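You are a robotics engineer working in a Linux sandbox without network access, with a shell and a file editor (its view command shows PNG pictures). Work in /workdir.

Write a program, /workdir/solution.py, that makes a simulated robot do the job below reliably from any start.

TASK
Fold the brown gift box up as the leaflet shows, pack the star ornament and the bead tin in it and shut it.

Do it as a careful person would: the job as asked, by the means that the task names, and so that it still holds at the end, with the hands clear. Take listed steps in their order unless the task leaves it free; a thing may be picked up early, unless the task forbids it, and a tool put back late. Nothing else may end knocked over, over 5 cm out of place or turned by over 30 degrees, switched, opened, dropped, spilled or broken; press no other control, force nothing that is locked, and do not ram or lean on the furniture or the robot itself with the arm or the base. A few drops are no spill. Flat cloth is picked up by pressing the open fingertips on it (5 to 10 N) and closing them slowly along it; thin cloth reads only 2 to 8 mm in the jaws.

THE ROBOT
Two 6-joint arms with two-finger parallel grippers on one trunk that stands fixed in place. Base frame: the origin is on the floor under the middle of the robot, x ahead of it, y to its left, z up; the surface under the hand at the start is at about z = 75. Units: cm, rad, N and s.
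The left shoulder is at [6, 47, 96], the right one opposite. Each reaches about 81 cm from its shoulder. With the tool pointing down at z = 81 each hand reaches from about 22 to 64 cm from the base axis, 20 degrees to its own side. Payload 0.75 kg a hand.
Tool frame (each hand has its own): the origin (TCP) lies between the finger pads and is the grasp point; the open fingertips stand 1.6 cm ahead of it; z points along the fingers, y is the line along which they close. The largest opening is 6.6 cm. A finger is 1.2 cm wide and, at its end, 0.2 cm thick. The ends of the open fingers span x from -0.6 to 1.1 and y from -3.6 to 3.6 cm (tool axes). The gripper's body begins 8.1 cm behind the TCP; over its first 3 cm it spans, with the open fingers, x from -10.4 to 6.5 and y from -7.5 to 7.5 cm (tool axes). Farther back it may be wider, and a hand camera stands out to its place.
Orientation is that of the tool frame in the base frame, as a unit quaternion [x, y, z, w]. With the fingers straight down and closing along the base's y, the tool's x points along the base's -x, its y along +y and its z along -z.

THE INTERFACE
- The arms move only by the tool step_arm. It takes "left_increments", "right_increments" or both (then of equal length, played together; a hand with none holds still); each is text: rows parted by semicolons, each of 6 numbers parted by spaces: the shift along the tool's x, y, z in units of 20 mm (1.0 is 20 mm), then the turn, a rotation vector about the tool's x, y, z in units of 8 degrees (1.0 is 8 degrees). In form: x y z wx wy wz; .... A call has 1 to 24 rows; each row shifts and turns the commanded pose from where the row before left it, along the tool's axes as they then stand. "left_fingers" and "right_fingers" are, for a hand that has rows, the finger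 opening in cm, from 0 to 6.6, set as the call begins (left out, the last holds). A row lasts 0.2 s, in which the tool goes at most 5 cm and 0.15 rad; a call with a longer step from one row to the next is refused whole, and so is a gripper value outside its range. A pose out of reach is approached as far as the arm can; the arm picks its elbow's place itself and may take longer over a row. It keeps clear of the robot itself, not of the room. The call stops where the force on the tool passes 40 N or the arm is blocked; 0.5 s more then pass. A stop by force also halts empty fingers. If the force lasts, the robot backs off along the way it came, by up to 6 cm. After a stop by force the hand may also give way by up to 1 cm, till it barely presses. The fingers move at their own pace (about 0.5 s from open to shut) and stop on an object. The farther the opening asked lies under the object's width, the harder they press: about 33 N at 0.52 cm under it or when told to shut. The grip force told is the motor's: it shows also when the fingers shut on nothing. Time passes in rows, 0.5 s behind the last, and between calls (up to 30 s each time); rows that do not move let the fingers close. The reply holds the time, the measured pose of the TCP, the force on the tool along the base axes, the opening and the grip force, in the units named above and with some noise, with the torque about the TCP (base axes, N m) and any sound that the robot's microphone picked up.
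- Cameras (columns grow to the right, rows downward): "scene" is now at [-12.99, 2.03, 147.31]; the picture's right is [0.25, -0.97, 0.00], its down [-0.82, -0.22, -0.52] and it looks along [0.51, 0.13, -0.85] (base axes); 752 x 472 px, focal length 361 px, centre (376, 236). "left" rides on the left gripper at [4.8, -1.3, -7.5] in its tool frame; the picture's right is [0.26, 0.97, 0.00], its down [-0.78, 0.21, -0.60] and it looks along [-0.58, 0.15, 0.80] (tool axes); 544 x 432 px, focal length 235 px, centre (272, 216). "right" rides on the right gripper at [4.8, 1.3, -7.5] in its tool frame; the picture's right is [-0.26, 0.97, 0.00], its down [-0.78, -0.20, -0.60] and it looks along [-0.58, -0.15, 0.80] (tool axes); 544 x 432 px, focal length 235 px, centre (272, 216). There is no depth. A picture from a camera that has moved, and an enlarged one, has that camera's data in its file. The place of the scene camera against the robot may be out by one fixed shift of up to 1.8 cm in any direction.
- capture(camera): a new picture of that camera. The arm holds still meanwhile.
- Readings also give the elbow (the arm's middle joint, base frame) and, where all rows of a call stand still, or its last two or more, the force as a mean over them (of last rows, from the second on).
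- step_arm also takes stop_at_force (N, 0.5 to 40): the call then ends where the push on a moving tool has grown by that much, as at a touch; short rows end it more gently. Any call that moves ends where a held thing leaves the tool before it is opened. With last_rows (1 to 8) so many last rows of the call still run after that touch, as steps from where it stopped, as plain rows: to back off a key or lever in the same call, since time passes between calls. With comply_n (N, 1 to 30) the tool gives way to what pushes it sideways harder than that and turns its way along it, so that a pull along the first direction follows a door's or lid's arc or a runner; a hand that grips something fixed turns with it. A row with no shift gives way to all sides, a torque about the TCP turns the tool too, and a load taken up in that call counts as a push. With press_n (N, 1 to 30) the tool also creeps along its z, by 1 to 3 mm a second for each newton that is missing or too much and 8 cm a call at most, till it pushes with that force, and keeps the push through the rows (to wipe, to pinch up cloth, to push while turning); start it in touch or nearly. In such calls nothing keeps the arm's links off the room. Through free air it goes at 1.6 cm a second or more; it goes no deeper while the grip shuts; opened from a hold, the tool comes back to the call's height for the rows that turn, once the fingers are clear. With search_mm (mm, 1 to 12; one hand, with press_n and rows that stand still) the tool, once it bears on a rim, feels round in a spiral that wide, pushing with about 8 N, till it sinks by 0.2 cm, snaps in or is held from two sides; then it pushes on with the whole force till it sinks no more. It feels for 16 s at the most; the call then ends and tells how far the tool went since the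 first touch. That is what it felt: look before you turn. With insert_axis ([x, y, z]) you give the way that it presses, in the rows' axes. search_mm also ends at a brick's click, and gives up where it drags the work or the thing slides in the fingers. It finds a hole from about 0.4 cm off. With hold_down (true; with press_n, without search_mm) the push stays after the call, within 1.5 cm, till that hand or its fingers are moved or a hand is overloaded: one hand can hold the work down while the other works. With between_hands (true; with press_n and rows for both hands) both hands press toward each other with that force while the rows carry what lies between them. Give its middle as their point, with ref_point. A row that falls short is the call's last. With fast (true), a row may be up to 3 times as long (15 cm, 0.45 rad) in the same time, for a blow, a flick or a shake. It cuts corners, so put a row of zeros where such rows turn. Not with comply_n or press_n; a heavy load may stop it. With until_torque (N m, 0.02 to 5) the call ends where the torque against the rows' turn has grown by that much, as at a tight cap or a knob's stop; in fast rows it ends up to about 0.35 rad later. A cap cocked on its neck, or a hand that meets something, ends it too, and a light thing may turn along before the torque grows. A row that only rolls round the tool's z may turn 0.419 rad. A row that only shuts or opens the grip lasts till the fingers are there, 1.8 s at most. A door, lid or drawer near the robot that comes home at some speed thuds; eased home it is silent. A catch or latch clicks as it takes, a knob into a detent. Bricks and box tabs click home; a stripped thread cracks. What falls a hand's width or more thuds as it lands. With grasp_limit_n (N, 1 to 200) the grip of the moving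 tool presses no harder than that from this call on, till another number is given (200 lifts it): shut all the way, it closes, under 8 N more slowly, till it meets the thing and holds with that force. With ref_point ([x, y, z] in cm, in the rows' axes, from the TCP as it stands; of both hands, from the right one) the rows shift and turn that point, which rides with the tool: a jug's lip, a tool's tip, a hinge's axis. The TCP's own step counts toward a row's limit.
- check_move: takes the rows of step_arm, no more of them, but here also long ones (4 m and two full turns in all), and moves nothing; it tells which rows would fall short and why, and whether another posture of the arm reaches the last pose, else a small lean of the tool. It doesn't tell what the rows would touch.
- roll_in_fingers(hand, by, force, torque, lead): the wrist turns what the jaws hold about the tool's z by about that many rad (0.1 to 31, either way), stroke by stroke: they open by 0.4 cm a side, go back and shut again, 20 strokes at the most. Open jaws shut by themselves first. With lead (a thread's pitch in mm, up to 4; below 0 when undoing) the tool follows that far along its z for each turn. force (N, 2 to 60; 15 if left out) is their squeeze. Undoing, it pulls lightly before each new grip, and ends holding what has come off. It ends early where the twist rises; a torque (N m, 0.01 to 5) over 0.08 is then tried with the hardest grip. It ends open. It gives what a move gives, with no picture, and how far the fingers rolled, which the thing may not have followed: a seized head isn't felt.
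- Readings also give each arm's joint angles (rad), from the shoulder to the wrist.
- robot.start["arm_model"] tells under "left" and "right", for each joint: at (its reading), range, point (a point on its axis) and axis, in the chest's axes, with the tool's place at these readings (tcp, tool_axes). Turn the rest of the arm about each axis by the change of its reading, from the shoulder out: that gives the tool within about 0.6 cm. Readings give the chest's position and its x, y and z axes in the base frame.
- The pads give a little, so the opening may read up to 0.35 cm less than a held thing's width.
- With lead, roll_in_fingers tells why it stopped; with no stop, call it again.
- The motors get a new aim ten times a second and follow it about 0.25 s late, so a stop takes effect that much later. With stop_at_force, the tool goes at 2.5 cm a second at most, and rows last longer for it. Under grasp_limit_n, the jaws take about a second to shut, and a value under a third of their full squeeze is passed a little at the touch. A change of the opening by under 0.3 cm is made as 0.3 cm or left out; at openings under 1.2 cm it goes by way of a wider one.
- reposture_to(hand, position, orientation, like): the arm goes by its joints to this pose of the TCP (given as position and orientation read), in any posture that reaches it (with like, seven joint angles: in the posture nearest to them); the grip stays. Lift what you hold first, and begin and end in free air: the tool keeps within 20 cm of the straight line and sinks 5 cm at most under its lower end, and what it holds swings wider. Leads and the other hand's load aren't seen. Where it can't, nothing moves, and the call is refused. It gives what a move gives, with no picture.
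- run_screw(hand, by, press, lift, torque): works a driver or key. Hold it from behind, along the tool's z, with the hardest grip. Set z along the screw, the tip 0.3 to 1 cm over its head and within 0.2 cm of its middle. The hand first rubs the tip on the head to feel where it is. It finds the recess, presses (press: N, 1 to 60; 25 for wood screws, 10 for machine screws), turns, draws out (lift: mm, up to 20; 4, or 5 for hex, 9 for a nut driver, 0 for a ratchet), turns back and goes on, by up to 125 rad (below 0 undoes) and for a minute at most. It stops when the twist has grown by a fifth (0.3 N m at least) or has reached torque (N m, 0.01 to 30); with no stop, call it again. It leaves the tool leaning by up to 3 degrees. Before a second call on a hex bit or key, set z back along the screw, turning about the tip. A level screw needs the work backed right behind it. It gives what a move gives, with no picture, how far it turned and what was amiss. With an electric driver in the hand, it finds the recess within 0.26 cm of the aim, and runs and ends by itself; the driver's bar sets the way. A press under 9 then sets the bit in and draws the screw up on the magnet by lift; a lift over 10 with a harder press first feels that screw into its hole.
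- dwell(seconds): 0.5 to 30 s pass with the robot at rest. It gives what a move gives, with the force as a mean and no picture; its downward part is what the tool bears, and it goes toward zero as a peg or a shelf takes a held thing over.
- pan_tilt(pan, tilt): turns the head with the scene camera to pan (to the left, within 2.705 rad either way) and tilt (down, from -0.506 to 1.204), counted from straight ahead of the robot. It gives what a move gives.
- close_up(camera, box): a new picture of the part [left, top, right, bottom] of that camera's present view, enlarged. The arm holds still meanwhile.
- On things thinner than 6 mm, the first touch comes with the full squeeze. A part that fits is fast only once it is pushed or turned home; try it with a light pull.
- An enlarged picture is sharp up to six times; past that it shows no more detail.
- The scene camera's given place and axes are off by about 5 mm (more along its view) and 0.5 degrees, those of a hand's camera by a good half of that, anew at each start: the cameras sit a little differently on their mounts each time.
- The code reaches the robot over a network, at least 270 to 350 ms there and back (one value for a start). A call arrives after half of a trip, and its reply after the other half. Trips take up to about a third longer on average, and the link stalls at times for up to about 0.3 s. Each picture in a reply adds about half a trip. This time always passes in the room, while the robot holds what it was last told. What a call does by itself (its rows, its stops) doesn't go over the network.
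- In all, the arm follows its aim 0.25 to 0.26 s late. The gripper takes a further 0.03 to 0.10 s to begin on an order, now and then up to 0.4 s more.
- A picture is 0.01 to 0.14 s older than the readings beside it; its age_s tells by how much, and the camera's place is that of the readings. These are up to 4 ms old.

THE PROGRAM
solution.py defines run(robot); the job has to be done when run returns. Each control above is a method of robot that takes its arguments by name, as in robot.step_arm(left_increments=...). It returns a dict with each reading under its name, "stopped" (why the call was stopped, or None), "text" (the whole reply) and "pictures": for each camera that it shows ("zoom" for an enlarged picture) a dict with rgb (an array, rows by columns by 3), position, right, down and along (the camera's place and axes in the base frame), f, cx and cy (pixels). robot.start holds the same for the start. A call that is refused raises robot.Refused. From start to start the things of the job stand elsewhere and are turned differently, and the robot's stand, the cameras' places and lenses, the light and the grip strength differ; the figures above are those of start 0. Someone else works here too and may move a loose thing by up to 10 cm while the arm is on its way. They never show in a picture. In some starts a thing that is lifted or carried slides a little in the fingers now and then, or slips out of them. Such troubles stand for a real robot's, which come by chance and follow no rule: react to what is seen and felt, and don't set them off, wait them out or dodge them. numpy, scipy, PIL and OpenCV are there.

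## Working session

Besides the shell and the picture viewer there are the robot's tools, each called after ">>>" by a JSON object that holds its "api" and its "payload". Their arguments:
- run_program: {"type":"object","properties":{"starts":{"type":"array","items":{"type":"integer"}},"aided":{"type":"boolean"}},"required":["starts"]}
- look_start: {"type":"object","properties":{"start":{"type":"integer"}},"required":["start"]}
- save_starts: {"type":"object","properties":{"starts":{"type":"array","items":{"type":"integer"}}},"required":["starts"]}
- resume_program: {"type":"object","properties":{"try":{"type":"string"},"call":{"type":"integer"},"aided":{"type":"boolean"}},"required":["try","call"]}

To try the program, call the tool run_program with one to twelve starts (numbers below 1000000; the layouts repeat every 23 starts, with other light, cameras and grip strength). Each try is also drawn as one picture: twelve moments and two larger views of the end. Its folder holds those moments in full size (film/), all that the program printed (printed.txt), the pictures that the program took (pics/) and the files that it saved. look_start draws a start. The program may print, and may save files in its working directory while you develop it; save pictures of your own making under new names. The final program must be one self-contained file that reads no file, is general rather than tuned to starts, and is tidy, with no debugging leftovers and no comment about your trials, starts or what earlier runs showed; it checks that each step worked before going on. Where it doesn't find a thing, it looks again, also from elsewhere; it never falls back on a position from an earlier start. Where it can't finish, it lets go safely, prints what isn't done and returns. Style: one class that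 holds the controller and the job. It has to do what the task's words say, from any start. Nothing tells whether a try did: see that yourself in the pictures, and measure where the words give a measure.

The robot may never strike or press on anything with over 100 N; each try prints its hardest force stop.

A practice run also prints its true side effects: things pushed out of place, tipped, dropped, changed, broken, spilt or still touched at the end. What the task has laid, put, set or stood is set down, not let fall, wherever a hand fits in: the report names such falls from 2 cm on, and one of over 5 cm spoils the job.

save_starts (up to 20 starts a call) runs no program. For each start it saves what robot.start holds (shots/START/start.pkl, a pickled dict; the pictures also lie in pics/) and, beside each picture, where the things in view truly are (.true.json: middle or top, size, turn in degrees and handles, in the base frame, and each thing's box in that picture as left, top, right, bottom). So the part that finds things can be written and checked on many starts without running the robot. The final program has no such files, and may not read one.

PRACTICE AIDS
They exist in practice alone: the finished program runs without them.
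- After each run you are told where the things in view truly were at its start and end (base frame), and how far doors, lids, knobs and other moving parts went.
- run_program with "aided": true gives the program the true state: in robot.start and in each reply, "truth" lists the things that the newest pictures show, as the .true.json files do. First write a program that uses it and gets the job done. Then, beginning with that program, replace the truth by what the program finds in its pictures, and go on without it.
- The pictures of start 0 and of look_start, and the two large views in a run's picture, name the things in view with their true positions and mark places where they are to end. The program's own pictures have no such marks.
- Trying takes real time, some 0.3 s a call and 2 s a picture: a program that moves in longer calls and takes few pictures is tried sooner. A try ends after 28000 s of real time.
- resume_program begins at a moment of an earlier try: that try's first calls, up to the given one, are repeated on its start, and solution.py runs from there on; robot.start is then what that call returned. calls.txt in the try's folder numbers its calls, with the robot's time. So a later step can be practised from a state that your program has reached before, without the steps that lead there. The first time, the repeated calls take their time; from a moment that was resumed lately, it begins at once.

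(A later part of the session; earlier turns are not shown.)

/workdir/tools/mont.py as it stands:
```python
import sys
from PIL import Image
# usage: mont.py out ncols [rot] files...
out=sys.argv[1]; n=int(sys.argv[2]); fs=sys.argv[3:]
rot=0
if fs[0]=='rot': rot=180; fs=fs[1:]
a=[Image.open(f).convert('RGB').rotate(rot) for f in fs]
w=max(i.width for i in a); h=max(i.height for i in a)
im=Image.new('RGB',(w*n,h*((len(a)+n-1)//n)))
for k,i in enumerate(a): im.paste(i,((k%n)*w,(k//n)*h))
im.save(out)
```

View /tmp/a.png

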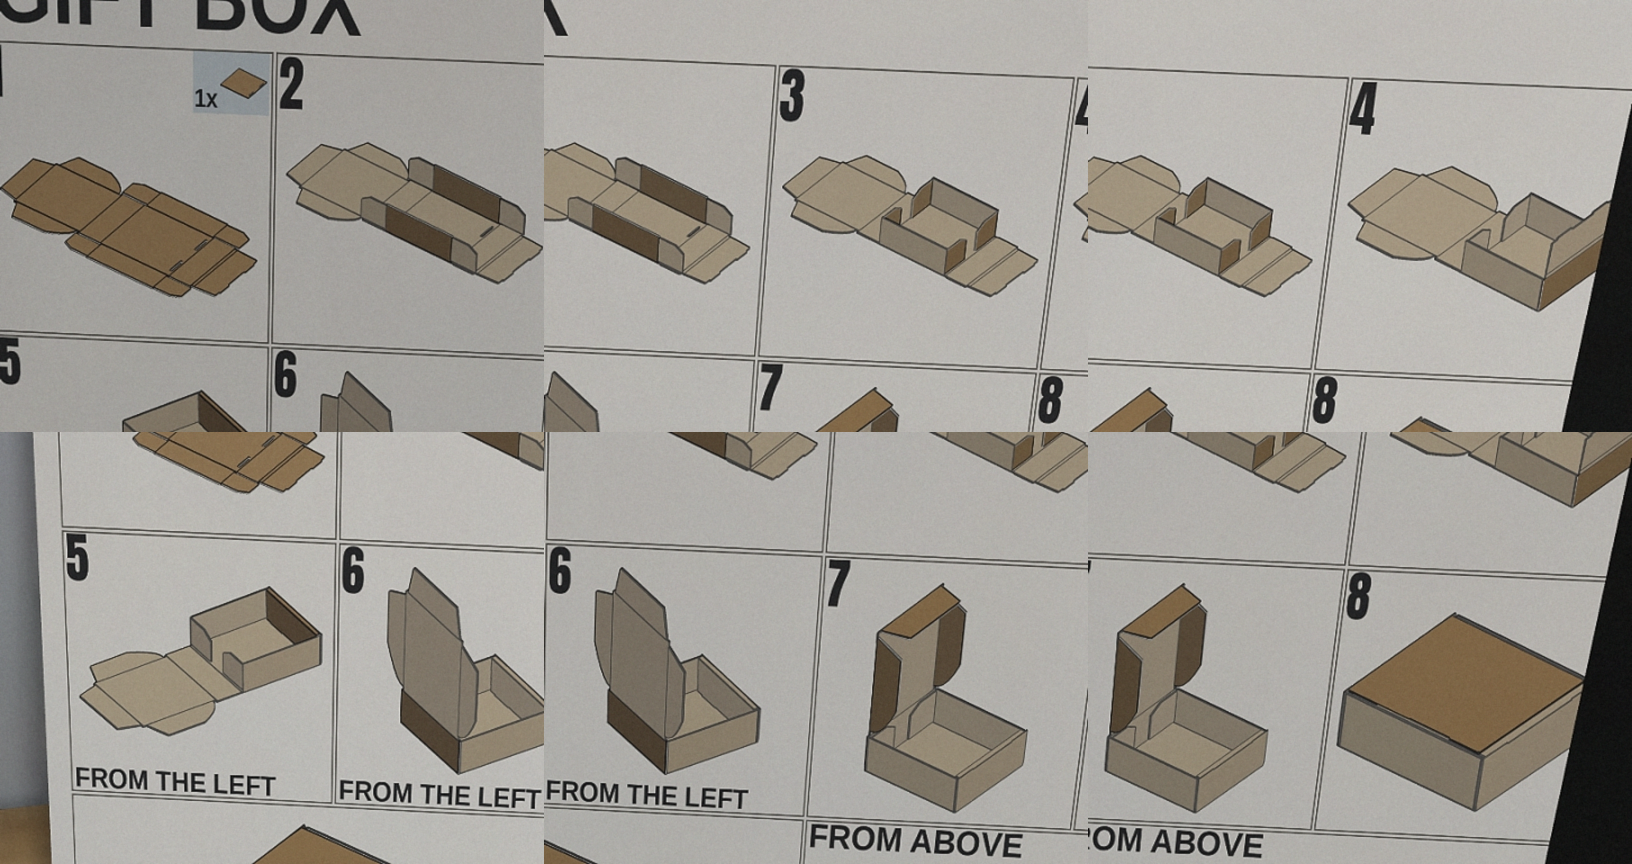

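View /tmp/b.png

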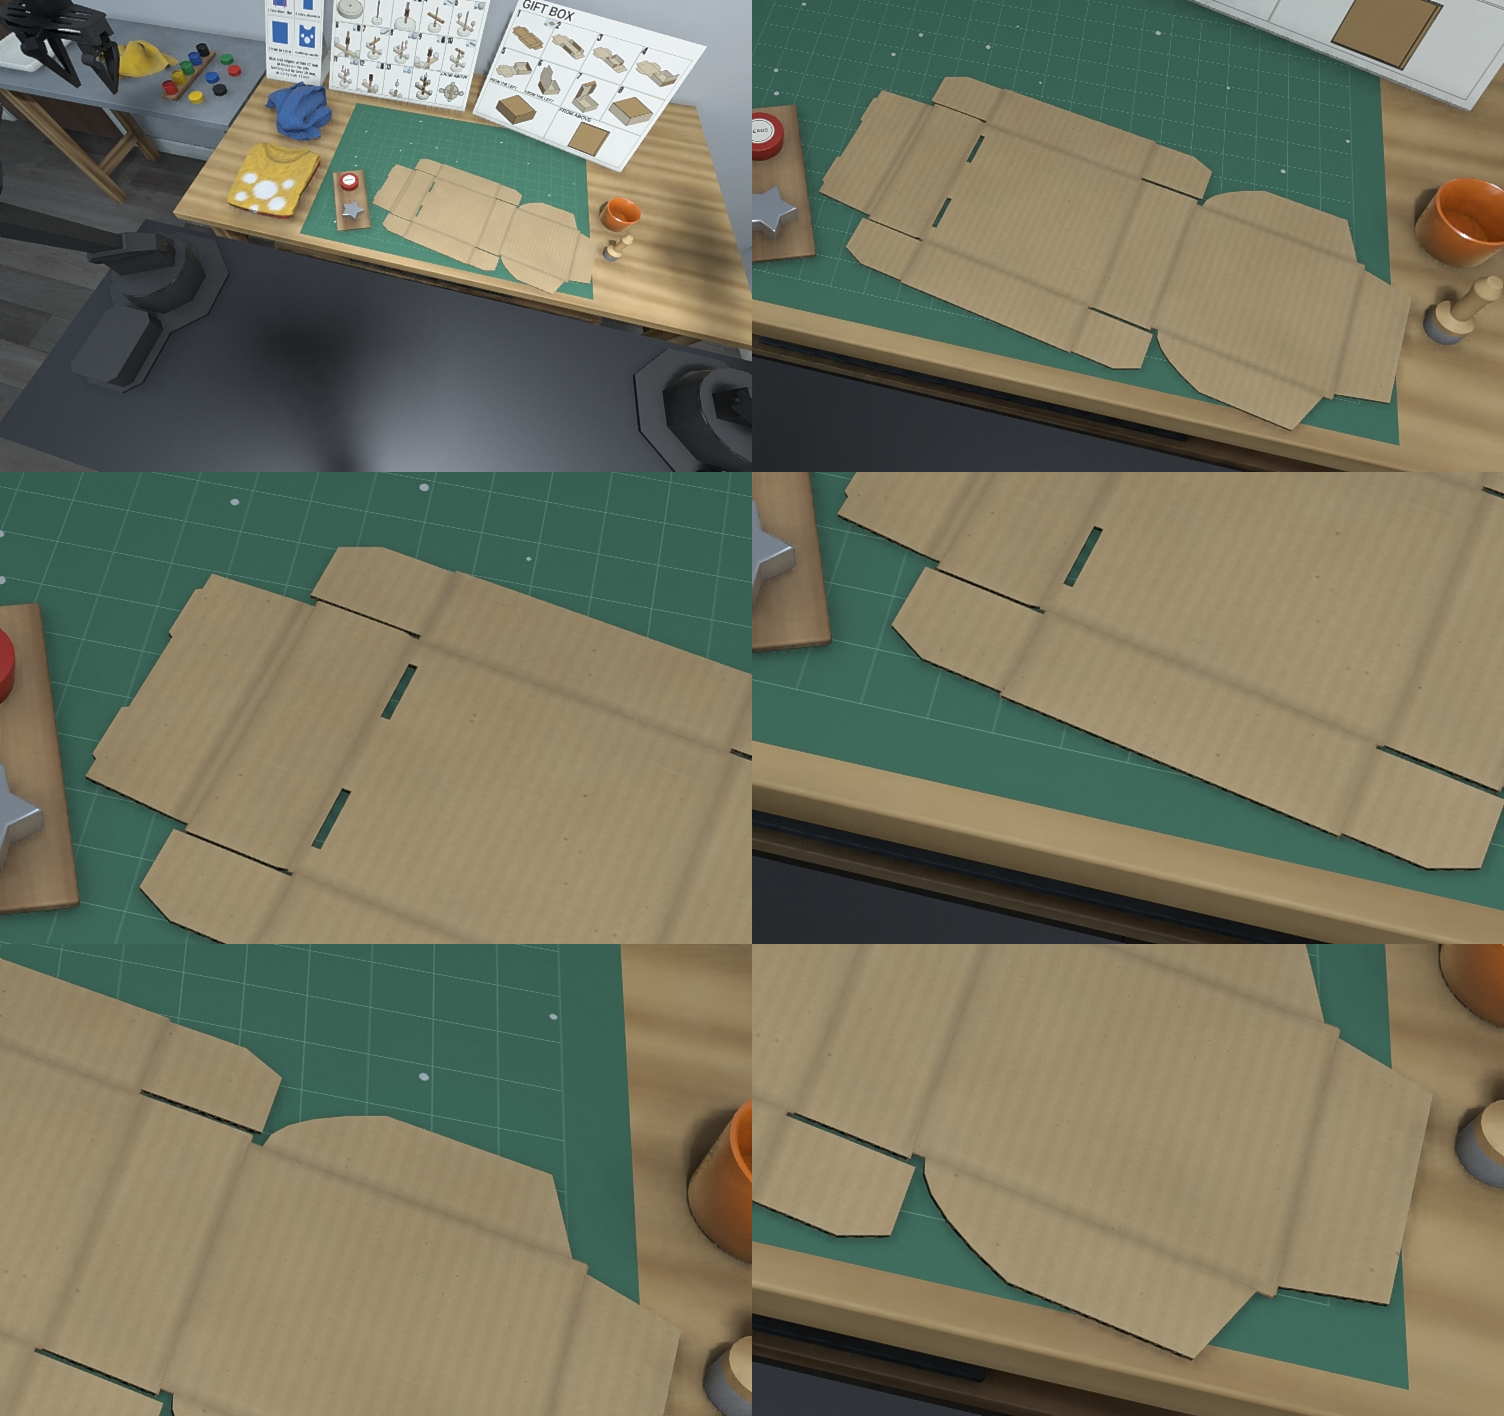

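View /tmp/c.png

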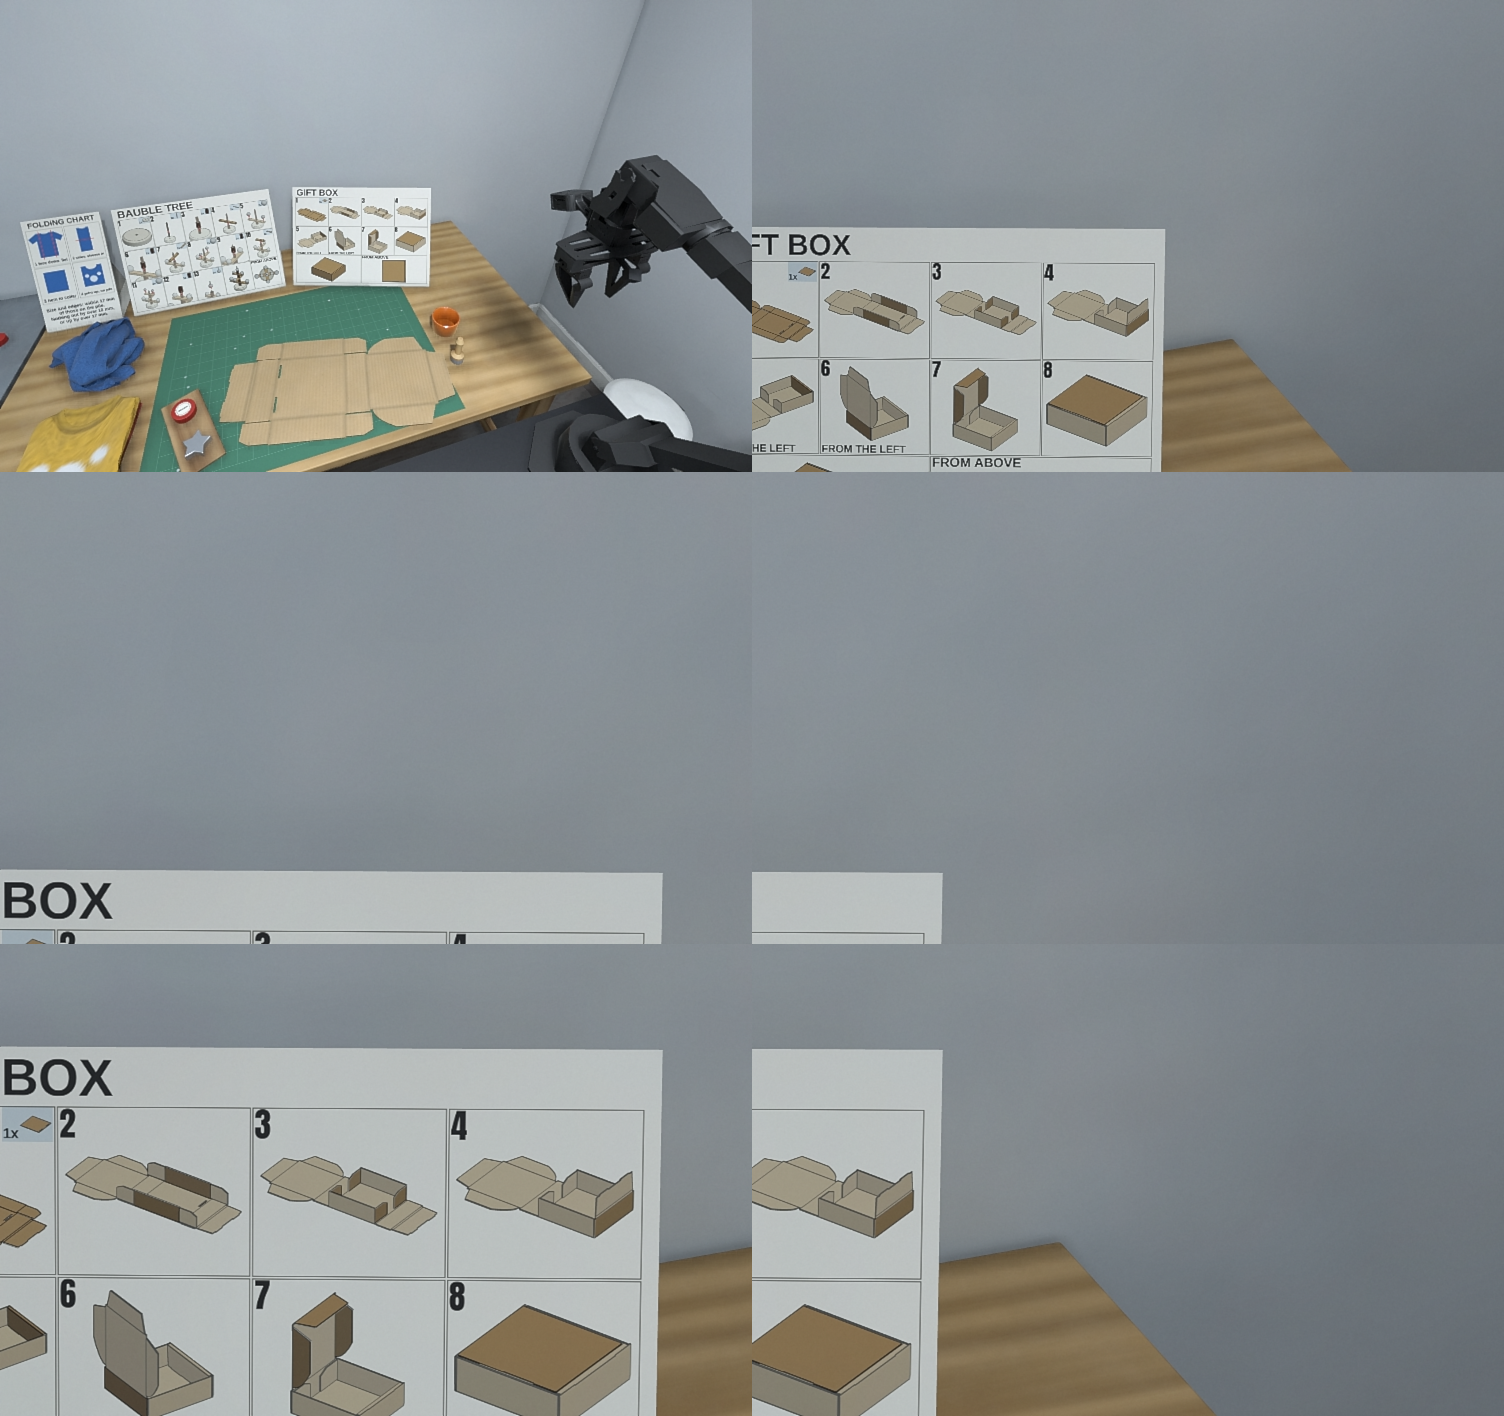

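```bash
cd /workdir; pip list 2>/dev/null | head -30; which gcc g++ cc; cat > tools/geo.py <<'E'
import pickle, numpy as np, json, collections
D=collections.defaultdict(list)
for s in range(23):
    T={}
    for c in ['scene','left','right']:
        for t in json.load(open(f'shots/{s}/pics/000_{c}.true.json'))['things']: T[t['name']]=t
    b=T['brown gift box']; c=np.array(b['centre'][:2])
    P=[k for k in ['brown gift box lid flap','brown gift box lid','brown gift box back wall'] if k in T][0]
    Q=[k for k in ['brown gift box inner wall','brown gift box wall top','brown gift box front wall','brown gift box'] if k in T][0]
    d=np.array(T[Q]['centre'][:2])-np.array(T[P]['centre'][:2]); d/=np.linalg.norm(d)
    R=np.array([[d[1],-d[0]],d])
    for k,t in T.items():
        if 'gift' in k:
            for f in ['centre','pivot','top']:
                if f in t: D[k,f].append(list(R@(np.array(t[f][:2])-c))+[t[f][2]])
            if 'handles' in t: D[k,'handle'].append(list(R@(np.array(t['handles'][0][:2])-c))+[t['handles'][0][2]])
        elif s in (0,1,3,8,13): print(s,k,t.get('centre'),t.get('size'))
for k in sorted(D): print(k,len(D[k]),np.round(np.mean(D[k],0),2),np.round(np.std(D[k],0),2))
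E
python3 tools/geo.py
```

```text
0 star ornament [35.1, 19.8, 76.4] [5.5, 5.2, 1.7]
0 bead tin [43.7, 23.2, 76.4] [4.8, 4.8, 1.7]
0 ornament board [39.5, 21.5, 75.3] [8.0, 18.0, 0.6]
0 folded yellow t-shirt [40.0, 41.5, 78.1] [18.9, 22.9, 2.1]
0 folded red t-shirt [41.0, 41.9, 76.0] [18.9, 22.9, 2.1]
1 star ornament [41.8, 10.1, 76.4] [5.5, 5.2, 1.7]
1 bead tin [51.1, 10.3, 76.4] [4.8, 4.8, 1.7]
1 ornament board [46.6, 10.2, 75.3] [8.0, 18.0, 0.6]
3 star ornament [38.1, 6.4, 76.4] [5.5, 5.2, 1.7]
3 bead tin [47.2, 8.3, 76.4] [4.8, 4.8, 1.7]
3 paint dabber [39.0, -54.5, 78.9] [3.2, 3.2, 7.8]
8 star ornament [36.1, 23.2, 76.4] [5.5, 5.2, 1.7]
8 bead tin [45.3, 23.5, 76.4] [4.8, 4.8, 1.7]
8 ornament board [40.9, 23.3, 75.3] [8.0, 18.0, 0.6]
8 folded yellow t-shirt [40.0, 41.5, 78.1] [18.9, 22.9, 2.1]
8 folded red t-shirt [41.0, 41.9, 76.0] [18.9, 22.9, 2.1]
13 star ornament [42.5, 7.2, 76.4] [5.5, 5.2, 1.7]
13 bead tin [33.5, 4.7, 76.4] [4.8, 4.8, 1.7]
13 paint dabber [39.0, -54.5, 78.9] [3.2, 3.2, 7.8]
13 ornament board [37.9, 5.9, 75.3] [8.0, 18.0, 0.6]
13 orange beaker [49.0, -56.0, 77.3] [7.2, 7.0, 4.5]which: no gcc in (/usr/local/sbin:/usr/local/bin:/usr/sbin:/usr/bin:/sbin:/bin)
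which: no g++ in (/usr/local/sbin:/usr/local/bin:/usr/sbin:/usr/bin:/sbin:/bin)
which: no cc in (/usr/local/sbin:/usr/local/bin:/usr/sbin:/usr/bin:/sbin:/bin)
Traceback (most recent call last):
  File "/workdir/tools/geo.py", line 8, in <module>
    P=[k for k in ['brown gift box lid flap','brown gift box lid','brown gift box back wall'] if k in T][0]
      ~~~~~~~~~~~~~~~~~~~~~~~~~~~~~~~~~~~~~~~~~~~~~~~~~~~~~~~~~~~~~~~~~~~~~~~~~~~~~~~~~~~~~~~~~~~~~~~~~~^^^
IndexError: list index out of range
```

```bash
cd /workdir; python3 - <<'E'
s=open('tools/geo.py').read()
s=s.replace("    P=[k for k in ['brown gift box lid flap','brown gift box lid','brown gift box back wall'] if k in T][0]","    P=[k for k in ['brown gift box lid flap','brown gift box lid','brown gift box back wall','brown gift box'] if k in T][0]")
s=s.replace("    d=np.array(T[Q]","    if P==Q: continue\n    d=np.array(T[Q]").replace("elif s in (0,1,3,8,13)","elif s in ()")
open('tools/geo.py','w').write(s)
E
python3 tools/geo.py; python3 -c "import matplotlib" ; python3 -c "import numba"; python3 --version
```

```text
('brown gift box', 'centre') 23 [ 0.   0.  75.1] [0. 0. 0.]
('brown gift box back wall', 'centre') 22 [  0.   -10.73  75.1 ] [0.04 0.03 0.  ]
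('brown gift box back wall', 'pivot') 22 [ 1.00e-02 -8.15e+00  7.51e+01] [0.05 0.05 0.  ]
('brown gift box front wall', 'centre') 23 [ 0.   10.74 75.1 ] [0.04 0.04 0.  ]
('brown gift box front wall', 'pivot') 23 [ 0.    8.16 75.1 ] [0.04 0.04 0.  ]
('brown gift box inner wall', 'centre') 19 [1.000e-02 1.648e+01 7.510e+01] [0.04 0.04 0.  ]
('brown gift box inner wall', 'handle') 19 [-0.   18.17 75.1 ] [0.04 0.04 0.  ]
('brown gift box inner wall', 'pivot') 19 [ 0.   13.94 75.1 ] [0.04 0.05 0.  ]
('brown gift box inside', 'top') 23 [ 1.00e-02 -1.70e-01  7.53e+01] [0.03 0.05 0.  ]
('brown gift box left back ear', 'centre') 8 [ 10.19 -10.66  75.1 ] [0.04 0.04 0.  ]
('brown gift box left back ear', 'handle') 8 [  9.2  -12.85  75.1 ] [0.04 0.04 0.  ]
('brown gift box left back ear', 'pivot') 8 [10.28 -7.81 75.1 ] [0.04 0.04 0.  ]
('brown gift box left front ear', 'centre') 11 [10.2  10.76 75.1 ] [0.05 0.04 0.  ]
('brown gift box left front ear', 'handle') 11 [ 9.17 13.06 75.1 ] [0.05 0.02 0.  ]
('brown gift box left front ear', 'pivot') 11 [10.27  7.83 75.1 ] [0.05 0.04 0.  ]
('brown gift box left lid wing', 'centre') 5 [  9.14 -21.28  75.1 ] [0.04 0.04 0.  ]
('brown gift box left lid wing', 'handle') 5 [ 10.66 -22.45  75.1 ] [0.05 0.04 0.  ]
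('brown gift box left lid wing', 'pivot') 5 [  7.18 -20.95  75.1 ] [0.06 0.04 0.  ]
('brown gift box left side', 'centre') 13 [1.023e+01 1.000e-02 7.510e+01] [0.05 0.04 0.  ]
('brown gift box left side', 'pivot') 13 [7.66e+00 1.00e-02 7.51e+01] [0.04 0.04 0.  ]
('brown gift box lid', 'centre') 11 [-1.000e-02 -2.094e+01  7.510e+01] [0.04 0.04 0.  ]
('brown gift box lid', 'pivot') 11 [-1.000e-02 -1.326e+01  7.510e+01] [0.05 0.04 0.  ]
('brown gift box lid flap', 'centre') 2 [ -0.   -30.66  75.1 ] [0.01 0.02 0.  ]
('brown gift box lid flap', 'handle') 2 [-3.000e-02 -3.204e+01  7.510e+01] [0.04 0.   0.  ]
('brown gift box lid flap', 'pivot') 2 [ 2.000e-02 -2.855e+01  7.510e+01] [0.05 0.03 0.  ]
('brown gift box right back ear', 'centre') 23 [-10.19 -10.67  75.1 ] [0.05 0.03 0.  ]
('brown gift box right back ear', 'handle') 23 [ -9.76 -12.88  75.1 ] [0.04 0.05 0.  ]
('brown gift box right back ear', 'pivot') 23 [-10.26  -7.82  75.1 ] [0.05 0.05 0.  ]
('brown gift box right front ear', 'centre') 23 [-10.2   10.76  75.1 ] [0.04 0.05 0.  ]
('brown gift box right front ear', 'handle') 23 [-9.78 13.01 75.1 ] [0.05 0.04 0.  ]
('brown gift box right front ear', 'pivot') 23 [-10.27   7.82  75.1 ] [0.03 0.05 0.  ]
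('brown gift box right lid wing', 'centre') 19 [ -9.15 -21.25  75.1 ] [0.05 0.04 0.  ]
('brown gift box right lid wing', 'handle') 19 [-10.69 -22.44  75.1 ] [0.05 0.03 0.  ]
('brown gift box right lid wing', 'pivot') 19 [ -7.19 -20.93  75.1 ] [0.04 0.04 0.  ]
('brown gift box right side', 'centre') 23 [-1.022e+01 -1.000e-02  7.510e+01] [0.03 0.05 0.  ]
('brown gift box right side', 'pivot') 23 [-7.65e+00 -1.00e-02  7.51e+01] [0.04 0.04 0.  ]
('brown gift box wall top', 'centre') 21 [1.000e-02 1.362e+01 7.510e+01] [0.04 0.03 0.  ]
('brown gift box wall top', 'pivot') 21 [ 0.   13.26 75.1 ] [0.05 0.05 0.  ]
Python 3.13.15Traceback (most recent call last):
  File "<string>", line 1, in <module>
    import matplotlib
ModuleNotFoundError: No module named 'matplotlib'
Traceback (most recent call last):
  File "<string>", line 1, in <module>
    import numba
ModuleNotFoundError: No module named 'numba'
```

```bash
cd /workdir; cat > tools/rect.py <<'E'
import pickle, numpy as np, cv2
R='runs/004_start0/'
a=np.radians(-12); c=np.array([42.7,-3.7])
S=30
xs=np.arange(-14,14,1/S); ys=np.arange(-34,20.5,1/S)
X,Y=np.meshgrid(xs[::-1],ys[::-1],indexing='ij')
W=np.stack([c[0]+np.cos(a)*X-np.sin(a)*Y,c[1]+np.sin(a)*X+np.cos(a)*Y,np.full_like(X,75.3)],-1)
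out=np.zeros(X.shape+(3,),np.uint8)
for i in range(5):
    p=pickle.load(open(R+f'z{i}.pkl','rb'))['pictures']['zoom']
    d=W-p['position']; z=d@p['along']; u=p['cx']+p['f']*(d@p['right'])/z; v=p['cy']+p['f']*(d@p['down'])/z
    im=cv2.remap(p['rgb'],(u-.5).astype('f'),(v-.5).astype('f'),cv2.INTER_CUBIC)
    m=(u>1)&(v>1)&(u<750)&(v<470); out[m]=im[m]
    print(p['f'],p['cx'],p['cy'])
cv2.imwrite('/tmp/rect.png',out[...,::-1])
E
python3 tools/rect.py
```

```text
946.8 77.1 278.0
1893.5 105.9 477.2
1893.5 105.9 215.0
1893.5 -484.1 346.1
1893.5 -484.1 110.1
```

View /tmp/rect.png

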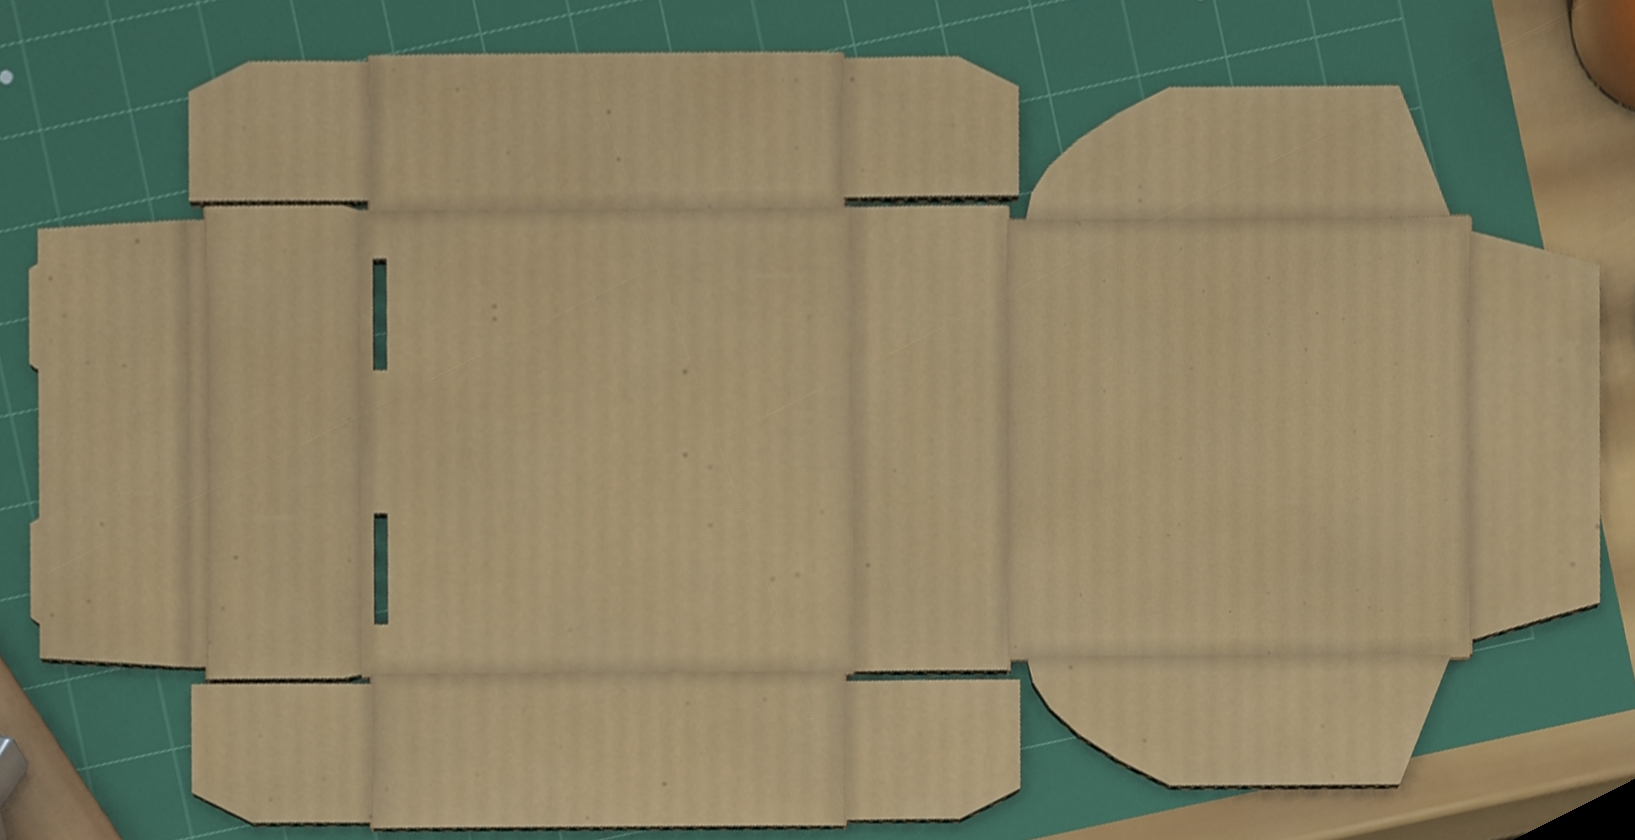

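```bash
cd /workdir
cat > lib.py <<'E'
import numpy as np, cv2, pickle
from scipy.spatial.transform import Rotation as Rot
from scipy.optimize import least_squares
def unit(v):
    v=np.asarray(v,float); return v/np.linalg.norm(v)
def rot(axis,deg): return Rot.from_rotvec(unit(axis)*np.radians(deg)).as_matrix()
def frame(z,y):
    z=unit(z); y=np.asarray(y,float); y=unit(y-z*(y@z)); return np.column_stack([np.cross(y,z),y,z])
def rv(R): return Rot.from_matrix(R).as_rotvec()
class Dev:
    def __init__(s,robot):
        s.r=robot; s.last=robot.start; s.cmd={h:s.read(h) for h in ('left','right')}; s.n=0
    def read(s,h):
        return np.array(s.last[h+'_position'],float), Rot.from_quat(s.last[h+'_orientation']).as_matrix()
    def force(s,h): return np.array(s.last[h+'_ft_force'])
    def rows(s,h,poses):
        p,R=s.cmd[h]; out=[]
        for q,Q in poses:
            out.append(np.r_[R.T@(q-p)/2, np.degrees(rv(R.T@Q))/8]); p,R=q,Q
        return ';'.join(' '.join('%.5f'%v for v in r) for r in out)
    def interp(s,a,b,step=3.0,ang=7.5,n=None):
        w=rv(a[1].T@b[1])
        if n is None: n=max(1,int(np.ceil(max(np.linalg.norm(b[0]-a[0])/step,np.degrees(np.linalg.norm(w))/ang))))
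        return [(a[0]+(b[0]-a[0])*k/n, a[1]@Rot.from_rotvec(w*k/n).as_matrix()) for k in range(1,n+1)]
    def play(s,paths,fingers={},**kw):
        n=max(len(v) for v in paths.values())
        paths={h:list(v)+[v[-1]]*(n-len(v)) for h,v in paths.items()}
        for i in range(0,n,24):
            a=dict(kw)
            for h,v in paths.items():
                a[h+'_increments']=s.rows(h,v[i:i+24])
                if h in fingers: a[h+'_fingers']=fingers[h]
            s.last=s.r.step_arm(**a); s.n+=1
            for h,v in paths.items(): s.cmd[h]=v[i:i+24][-1]
            if s.last['stopped']:
                print('STOPPED',s.last['stopped'])
                for h in paths: s.cmd[h]=s.read(h)
                return False
        return True
    def path(s,h,way,step=3.0,ang=7.5):
        out=[]; a=s.cmd[h]
        for p,R in way:
            b=(np.asarray(p,float),a[1] if R is None else R); out+=s.interp(a,b,step,ang); a=b
        return out
    def go(s,h,p,R=None,f=None,step=3.0,**kw):
        return s.play({h:s.path(h,[(p,R)],step)},{} if f is None else {h:f},**kw)
    def show(s,h,tag=''):
        p,R=s.read(h); q,Q=s.cmd[h]
        print(tag,h,'cmd',np.round(q,2),'read-cmd',np.round(p-q,2),'rot',np.round(np.degrees(rv(R@Q.T)),1),'F',s.force(h),'op',s.last[h+'_opening'],s.last[h+'_grasp_force'])
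    def pic(s,cam,name=None,box=None):
        r=s.r.capture(camera=cam) if box is None else s.r.close_up(camera=cam,box=[int(b) for b in box]); s.n+=1
        p=r['pictures'][cam if box is None else 'zoom']
        if 'truth' in r: s.truth={t['name'].replace('brown gift box','').strip() or 'box':t for t in r['truth']}
        if name:
            cv2.imwrite(name+'.png',p['rgb'][...,::-1]); pickle.dump((p,{k:v for k,v in s.last.items() if k!='pictures'},r.get('truth')),open(name+'.pkl','wb'))
        return p
E
cat > solution.py <<'E'
import sys; sys.path.insert(0,'/workdir')
from lib import *
def run(robot):
    d=Dev(robot)
    D=frame([0,0,-1],[0,1,0])
    d.go('left',[30,45,108],D)
    d.go('right',[38,-12,90],D); d.show('right')
    for i in range(2):
        d.go('right',[38,-12,90],D); d.show('right','zero')
    d.pic('right','p0')
    for i in range(6):
        d.go('right',d.cmd['right'][0]+[0.1,0,0]); d.show('right','small')
    for i in range(6):
        d.go('right',d.cmd['right'][0]-[0.1,0,0]); d.show('right','small')
    k=1
    for p,z,y in [([38,-12,82],[0,0,-1],[0,1,0]),([38,-12,82],[0,0,-1],[1,0,0]),([38,-4,82],[0,1,-1],[-1,0,0]),([38,-4,82],[0,1,-1],[0,1,0]),([38,-4,82],[1,0,-1.5],[0,1,0]),([48,-4,82],[1,1,-1.5],[0,1,0]),([48,-14,82],[-1,0,-1.5],[0,1,0]),([38,-12,82],[0,0,-1],[0,1,0])]:
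        d.go('right',p,frame(z,y)); d.show('right',k); d.pic('right',f'p{k}'); d.pic('scene',f's{k}'); k+=1
    d.go('right',[38,-12,78],D,f=0); d.show('right')
    for i in range(12):
        d.go('right',d.cmd['right'][0]-[0,0,0.3]); d.show('right','down')
    d.pic('right','p9')
    d.last=robot.dwell(seconds=2); d.show('right','dwell')
    d.go('right',d.cmd['right'][0]); d.show('right','zero')
    for i in range(6):
        d.go('right',d.cmd['right'][0]+[0,0,0.6]); d.show('right','up')
    print(d.last['text'])
E
```

```text
(no output)
```

>>> {"api": "run_program", "payload": {"starts": [0], "aided": true}}

```text
start 0: the program ran to its end; ended at 69 s after 63 calls; force stops 0; side effects: none; picture: runs/005_start0/film.png
truly, at the start (base frame, cm): brown gift box middle [42.7, -3.7, 75.1], turned 168.0 degrees; star ornament middle [35.1, 19.8, 76.4], turned -58.0 degrees; brown gift box inside top [42.7, -3.9, 75.3], turned 168.0 degrees; bead tin middle [43.7, 23.2, 76.4], turned -68.0 degrees; brown gift box right back ear middle [30.6, -12.1, 75.1], turned to 0.0 degrees (shut 90.0, open 0.0); ornament board middle [39.5, 21.5, 75.3], turned -68.0 degrees; brown gift box right side middle [32.7, -1.6, 75.1], turned to -0.0 degrees (shut 90.0, open 0.0); brown gift box right front ear middle [35.0, 8.9, 75.1], turned to -0.0 degrees (shut 90.0, open 0.0); brown gift box back wall middle [40.5, -14.2, 75.1], turned to -0.0 degrees (shut 90.0, open 0.0); brown gift box inner wall middle [46.1, 12.4, 75.1], turned to 0.0 degrees (shut 90.0, open 0.0); brown gift box right lid wing middle [29.4, -22.6, 75.1], turned to 0.0 degrees (shut 90.0, open 0.0); brown gift box wall top middle [45.5, 9.6, 75.1], turned to -0.0 degrees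 (shut 90.0, open 0.0); brown gift box front wall middle [44.9, 6.8, 75.1], turned to -0.0 degrees (shut 90.0, open 0.0); folded yellow t-shirt middle [40.0, 41.5, 78.1], turned -89.0 degrees; brown gift box lid middle [38.4, -24.2, 75.1], turned to 0.0 degrees (shut 90.0, open 0.0); folded red t-shirt middle [41.0, 41.9, 76.0], turned -91.0 degrees
truly, at the end (base frame, cm): brown gift box middle [42.7, -3.7, 75.1], turned 168.0 degrees; star ornament middle [35.1, 19.8, 76.4], turned -58.0 degrees; brown gift box inside top [42.7, -3.9, 75.3], turned 168.0 degrees; bead tin middle [43.7, 23.2, 76.4], turned -68.0 degrees; brown gift box right side middle [32.7, -1.6, 75.1], turned to -0.0 degrees (shut 90.0, open 0.0); brown gift box right back ear middle [30.6, -12.1, 75.1], turned to 0.0 degrees (shut 90.0, open 0.0); brown gift box right front ear middle [35.0, 8.9, 75.1], turned to -0.0 degrees (shut 90.0, open 0.0); brown gift box back wall middle [40.5, -14.2, 75.1], turned to -0.0 degrees (shut 90.0, open 0.0); brown gift box front wall middle [44.9, 6.8, 75.1], turned to -0.0 degrees (shut 90.0, open 0.0); brown gift box wall top middle [45.5, 9.6, 75.1], turned to -0.0 degrees (shut 90.0, open 0.0); brown gift box right lid wing middle [29.4, -22.6, 75.1], turned to 0.0 degrees (shut 90.0, open 0.0); brown gift box left side middle [52.7, -5.8, 75.1], turned to -0.0 degrees (shut 90.0, open 0.0); brown gift box inner wall middle [46.1, 12.4, 75.1], turned to 0.0 degrees (shut 90.0, open 0.0); brown gift box lid middle [38.4, -24.2, 75.1], turned to 0.0 degrees (shut 90.0, open 0.0); brown gift box left back ear middle [50.5, -16.3, 75.1], turned to 0.0 degrees (shut 90.0, open 0.0); brown gift box left front ear middle [54.9, 4.7, 75.1], turned to -0.0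 degrees (shut 90.0, open 0.0)
truly, parts that move: brown gift box right back ear turns from 90 (shut) to 0 (open) degrees: 0 at the start, 0 to 0 on the way, 0 at the end; brown gift box right side turns from 90 (shut) to 0 (open) degrees: -0 at the start, -0 to -0 on the way, -0 at the end; brown gift box right front ear turns from 90 (shut) to 0 (open) degrees: -0 at the start, -0 to -0 on the way, -0 at the end; brown gift box back wall turns from 90 (shut) to 0 (open) degrees: -0 at the start, -0 to -0 on the way, -0 at the end; brown gift box inner wall turns from 90 (shut) to 0 (open) degrees: 0 at the start, 0 to 0 on the way, 0 at the end; brown gift box right lid wing turns from 90 (shut) to 0 (open) degrees: 0 at the start, 0 to 0 on the way, 0 at the end; brown gift box wall top turns from 90 (shut) to 0 (open) degrees: -0 at the start, -0 to -0 on the way, -0 at the end; brown gift box front wall turns from 90 (shut) to 0 (open) degrees: -0 at the start, -0 to -0 on the way, -0 at the end
op 0.0 25.9
down right cmd [ 38.  -12.   75.9] read-cmd [-5.35 10.03  9.05] rot [ -23.5   66.3 -133. ] F [-2.5 -2.9  0.8] op 0.0 25.8
down right cmd [ 38.  -12.   75.6] read-cmd [-5.51 10.2   9.21] rot [ -23.7   66.3 -133.1] F [-3.4 -3.5  2. ] op 0.0 25.8
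down right cmd [ 38.  -12.   75.3] read-cmd [-5.64 10.38  9.38] rot [ -23.7   66.3 -133.1] F [-3.3 -3.2  0.1] op 0.0 25.3
down right cmd [ 38. -12.  75.] read-cmd [-5.79 10.57  9.43] rot [ -23.7   66.3 -133.1] F [-3.8 -3.7  1.1] op 0.0 25.8
down right cmd [ 38.  -12.   74.7] read-cmd [-5.95 10.79  9.6 ] rot [ -23.7   66.3 -133.1] F [-2.8 -2.4  2. ] op 0.0 25.6
down right cmd [ 38.  -12.   74.4] read-cmd [-6.15 11.05  9.72] rot [ -23.5   66.3 -133.1] F [-3.1 -2.3  1.6] op 0.0 26.1
dwell right cmd [ 38.  -12.   74.4] read-cmd [-6.13 11.11  9.71] rot [ -23.5   66.3 -133.1] F [-2.3 -1.9  1.5] op 0.0 25.4
zero right cmd [ 38.  -12.   74.4] read-cmd [-6.12 11.12  9.71] rot [ -23.4   66.3 -133.1] F [-1.9 -2.3  1.4] op 0.0 25.9
up right cmd [ 38. -12.  75.] read-cmd [-6.13 11.02  9.12] rot [ -23.8   66.3 -132.9] F [-1.  -1.5  0.5] op 0.0 25.9
up right cmd [ 38.  -12.   75.6] read-cmd [-5.8  10.56  8.51] rot [ -24.1   66.2 -133.1] F [ 1.6  1.3 -1.3] op 0.0 25.7
up right cmd [ 38.  -12.   76.2] read-cmd [-5.51 10.15  8.02] rot [ -24.3   66.1 -133.1] F [ 2.8  2.5 -2.1] op 0.0 26.0
up right cmd [ 38.  -12.   76.8] read-cmd [-5.18  9.79  7.76] rot [ -24.1   66.1 -133. ] F [ 3.3  2.6 -2.4] op 0.0 25.9
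up right cmd [ 38.  -12.   77.4] read-cmd [-4.95  9.47  7.5 ] rot [ -24.1   66.1 -132.8] F [ 3.8  3.  -3.2] op 0.0 26.0
up right cmd [ 38. -12.  78.] read-cmd [-4.6   9.04  7.28] rot [ -24.1   66.2 -132.7] F [ 3.   3.4 -2.5] op 0.0 26.5
time_s: 69.0
left_position: [29.92, 45.0, 107.62]
left_orientation: [-0.002, 1.0, -0.008, -0.003]
left_ft_force: [1.6, 0.1, 0.9]
left_torque: [0.01, 0.02, 0.03]
left_opening: 6.59
left_grasp_force: 0.0
left_joint angles: [0.07, -0.389, 0.0, 1.908, 0.017, 1.628, 0.073]
left_elbow: [0.21, 47.4, 126.01]
right_position: [33.4, -2.96, 85.28]
right_orientation: [0.854, 0.257, -0.155, -0.426]
right_ft_force: [3.0, 3.4, -2.5]
right_torque: [0.03, -0.06, -0.01]
right_opening: 0.0
right_grasp_force: 26.5
right_joint angles: [0.698, 0.714, 0.0, 1.489, 1.065, 1.175, 2.688]
right_elbow: [24.49, -31.49, 114.81]
right joints allow a turn about the tool's z of: [0.349, -5.76]
chest position: [-0.02, 0.0, 96.01]
chest axes: [[1.0, 0.0, 0.0], [0.0, 1.0, 0.0], [0.0, 0.0, 1.0]]
head pan, tilt: [0.257, 1.019]
```

```bash
cd /workdir; head -32 runs/005_start0/printed.txt | cut -c1-400; R=runs/005_start0; python3 tools/mont.py /tmp/a.png 3 $R/p[0-5].png
```

```text
 right cmd [ 38. -12.  90.] read-cmd [-0.12  0.32  0.66] rot [ 0.5 -0.2 -0.2] F [-0.3  0.4  0.5] op 6.59 0.1
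zero right cmd [ 38. -12.  90.] read-cmd [-0.09  0.31  0.61] rot [ 0.6 -0.2 -0.1] F [-0.1 -0.1  0.7] op 6.59 0.0
zero right cmd [ 38. -12.  90.] read-cmd [-0.1   0.3   0.59] rot [ 0.5 -0.2 -0.1] F [1.3 0.6 0.8] op 6.59 0.1
small right cmd [ 38.1 -12.   90. ] read-cmd [-0.21  0.26  0.53] rot [ 0.5 -0.1 -0. ] F [-0.6  0.  -0.4] op 6.59 0.1
small right cmd [ 38.2 -12.   90. ] read-cmd [-0.23  0.2   0.44] rot [ 0.3 -0.1 -0. ] F [-1.3 -1.8  0.3] op 6.59 0.0
small right cmd [ 38.3 -12.   90. ] read-cmd [-0.35  0.15  0.2 ] rot [ 0.2  0.2 -0. ] F [-2.7 -2.9 -0.3] op 6.59 0.1
small right cmd [ 38.4 -12.   90. ] read-cmd [-0.4   0.17  0.17] rot [ 0.1  0.2 -0. ] F [-2.8 -3.  -1.2] op 6.59 0.0
small right cmd [ 38.5 -12.   90. ] read-cmd [-0.3   0.02  0.11] rot [-0.   0.3 -0. ] F [-2.4 -3.  -0.3] op 6.59 0.1
small right cmd [ 38.6 -12.   90. ] read-cmd [-0.24  0.    0.07] rot [ 0.1  0.3 -0. ] F [-3.6 -3.  -0.6] op 6.59 0.1
small right cmd [ 38.5 -12.   90. ] read-cmd [-0.13  0.    0.08] rot [ 0.1  0.3 -0. ] F [-3.3 -2.7 -0.1] op 6.59 0.0
small right cmd [ 38.4 -12.   90. ] read-cmd [-0.01  0.02  0.08] rot [ 0.1  0.2 -0. ] F [-1.9 -1.6  0. ] op 6.59 0.1
small right cmd [ 38.3 -12.   90. ] read-cmd [0.1  0.02 0.08] rot [ 0.1  0.2 -0. ] F [0.6 1.3 0.4] op 6.59 0.1
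small right cmd [ 38.2 -12.   90. ] read-cmd [0.2  0.03 0.07] rot [ 0.2  0.2 -0. ] F [1.6 2.2 0.8] op 6.59 0.1
small right cmd [ 38.1 -12.   90. ] read-cmd [ 0.24  0.01 -0.03] rot [ 0.1  0.2 -0. ] F [2.8 2.3 0.5] op 6.59 0.2
small right cmd [ 38. -12.  90.] read-cmd [ 0.3  -0.03 -0.12] rot [-0.   0.3 -0. ] F [ 2.8  2.8 -0.8] op 6.59 0.1
1 right cmd [ 38. -12.  82.] read-cmd [0.46 0.33 0.57] rot [ 0.6 -0.2  0.1] F [0.5 0.3 1.2] op 6.59 0.1
2 right cmd [ 38. -12.  82.] read-cmd [ 0.05  0.19 -0.04] rot [0.4 0.1 0.3] F [0.9 1.1 0. ] op 6.59 0.1
3 right cmd [38. -4. 82.] read-cmd [-0.17 -5.48  0.15] rot [  1.1 -48.4 115.2] F [-3.5 -3.2  1.9] op 6.59 0.1
4 right cmd [38. -4. 82.] read-cmd [-0.16 -5.45  0.15] rot [ -37.8   74.4 -125.4] F [-2.5 -1.1  0.8] op 6.59 0.0
5 right cmd [38. -4. 82.] read-cmd [-0.19 -5.49  0.17] rot [ -23.2   66.5 -132.5] F [-6.4 -3.8  2.2] op 6.59 0.1
6 right cmd [48. -4. 82.] read-cmd [-18.11 -11.39  -0.05] rot [ -24.4   66.7 -132.8] F [ 3.8  4.3 -1.6] op 6.59 0.0
7 right cmd [ 48. -14.  82.] read-cmd [-21.31   3.61   8.34] rot [ -23.8   66.3 -132.9] F [ 2.7  2.4 -2.3] op 6.59 0.1
8 right cmd [ 38. -12.  82.] read-cmd [-2.87  6.25  6.62] rot [ -23.    67.  -132.5] F [-3.6 -2.5  0.2] op 6.59 0.1
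 right cmd [ 38. -12.  78.] read-cmd [-4.59  8.68  8.46] rot [ -23.4   66.1 -132.6] F [-2.2 -2.1  1.5] op 0.0 26.1
down right cmd [ 38.  -12.   77.7] read-cmd [-4.52  8.8   8.46] rot [ -23.5   66.2 -132.9] F [-2.2 -2.6  2. ] op 0.0 26.3
down right cmd [ 38.  -12.   77.4] read-cmd [-4.68  9.04  8.52] rot [ -23.6   66.4 -132.9] F [-2.5 -2.7  1.8] op 0.0 26.3
down right cmd [ 38.  -12.   77.1] read-cmd [-4.83  9.26  8.64] rot [ -23.6   66.4 -132.9] F [-3.2 -2.1  1.7] op 0.0 25.7
down right cmd [ 38.  -12.   76.8] read-cmd [-4.88  9.45  8.81] rot [ -23.3   66.5 -133.1] F [-2.1 -1.6  1.1] op 0.0 26.2
down right cmd [ 38.  -12.   76.5] read-cmd [-5.1   9.74  8.94] rot [ -23.2   66.5 -132.9] F [-0.9 -2.4  1. ] op 0.0 25.7
down right cmd [ 38.  -12.   76.2] read-cmd [-5.27  9.85  9.01] rot [ -23.5   66.3 -133. ] F [-1.8 -1.6  1.5] op 0.0 25.9
down right cmd [ 38.  -12.   75.9] read-cmd [-5.35 10.03  9.05] rot [ -23.5   66.3 -133. ] F [-2.5 -2.9  0.8] op 0.0 25.8
down right cmd [ 38.  -12.   75.6] read-cmd [-5.51 10.2   9.21] rot [ -23.7   66.3 -133.1] F [-3.4 -3.5  2. ] op 0.0 25.8
```

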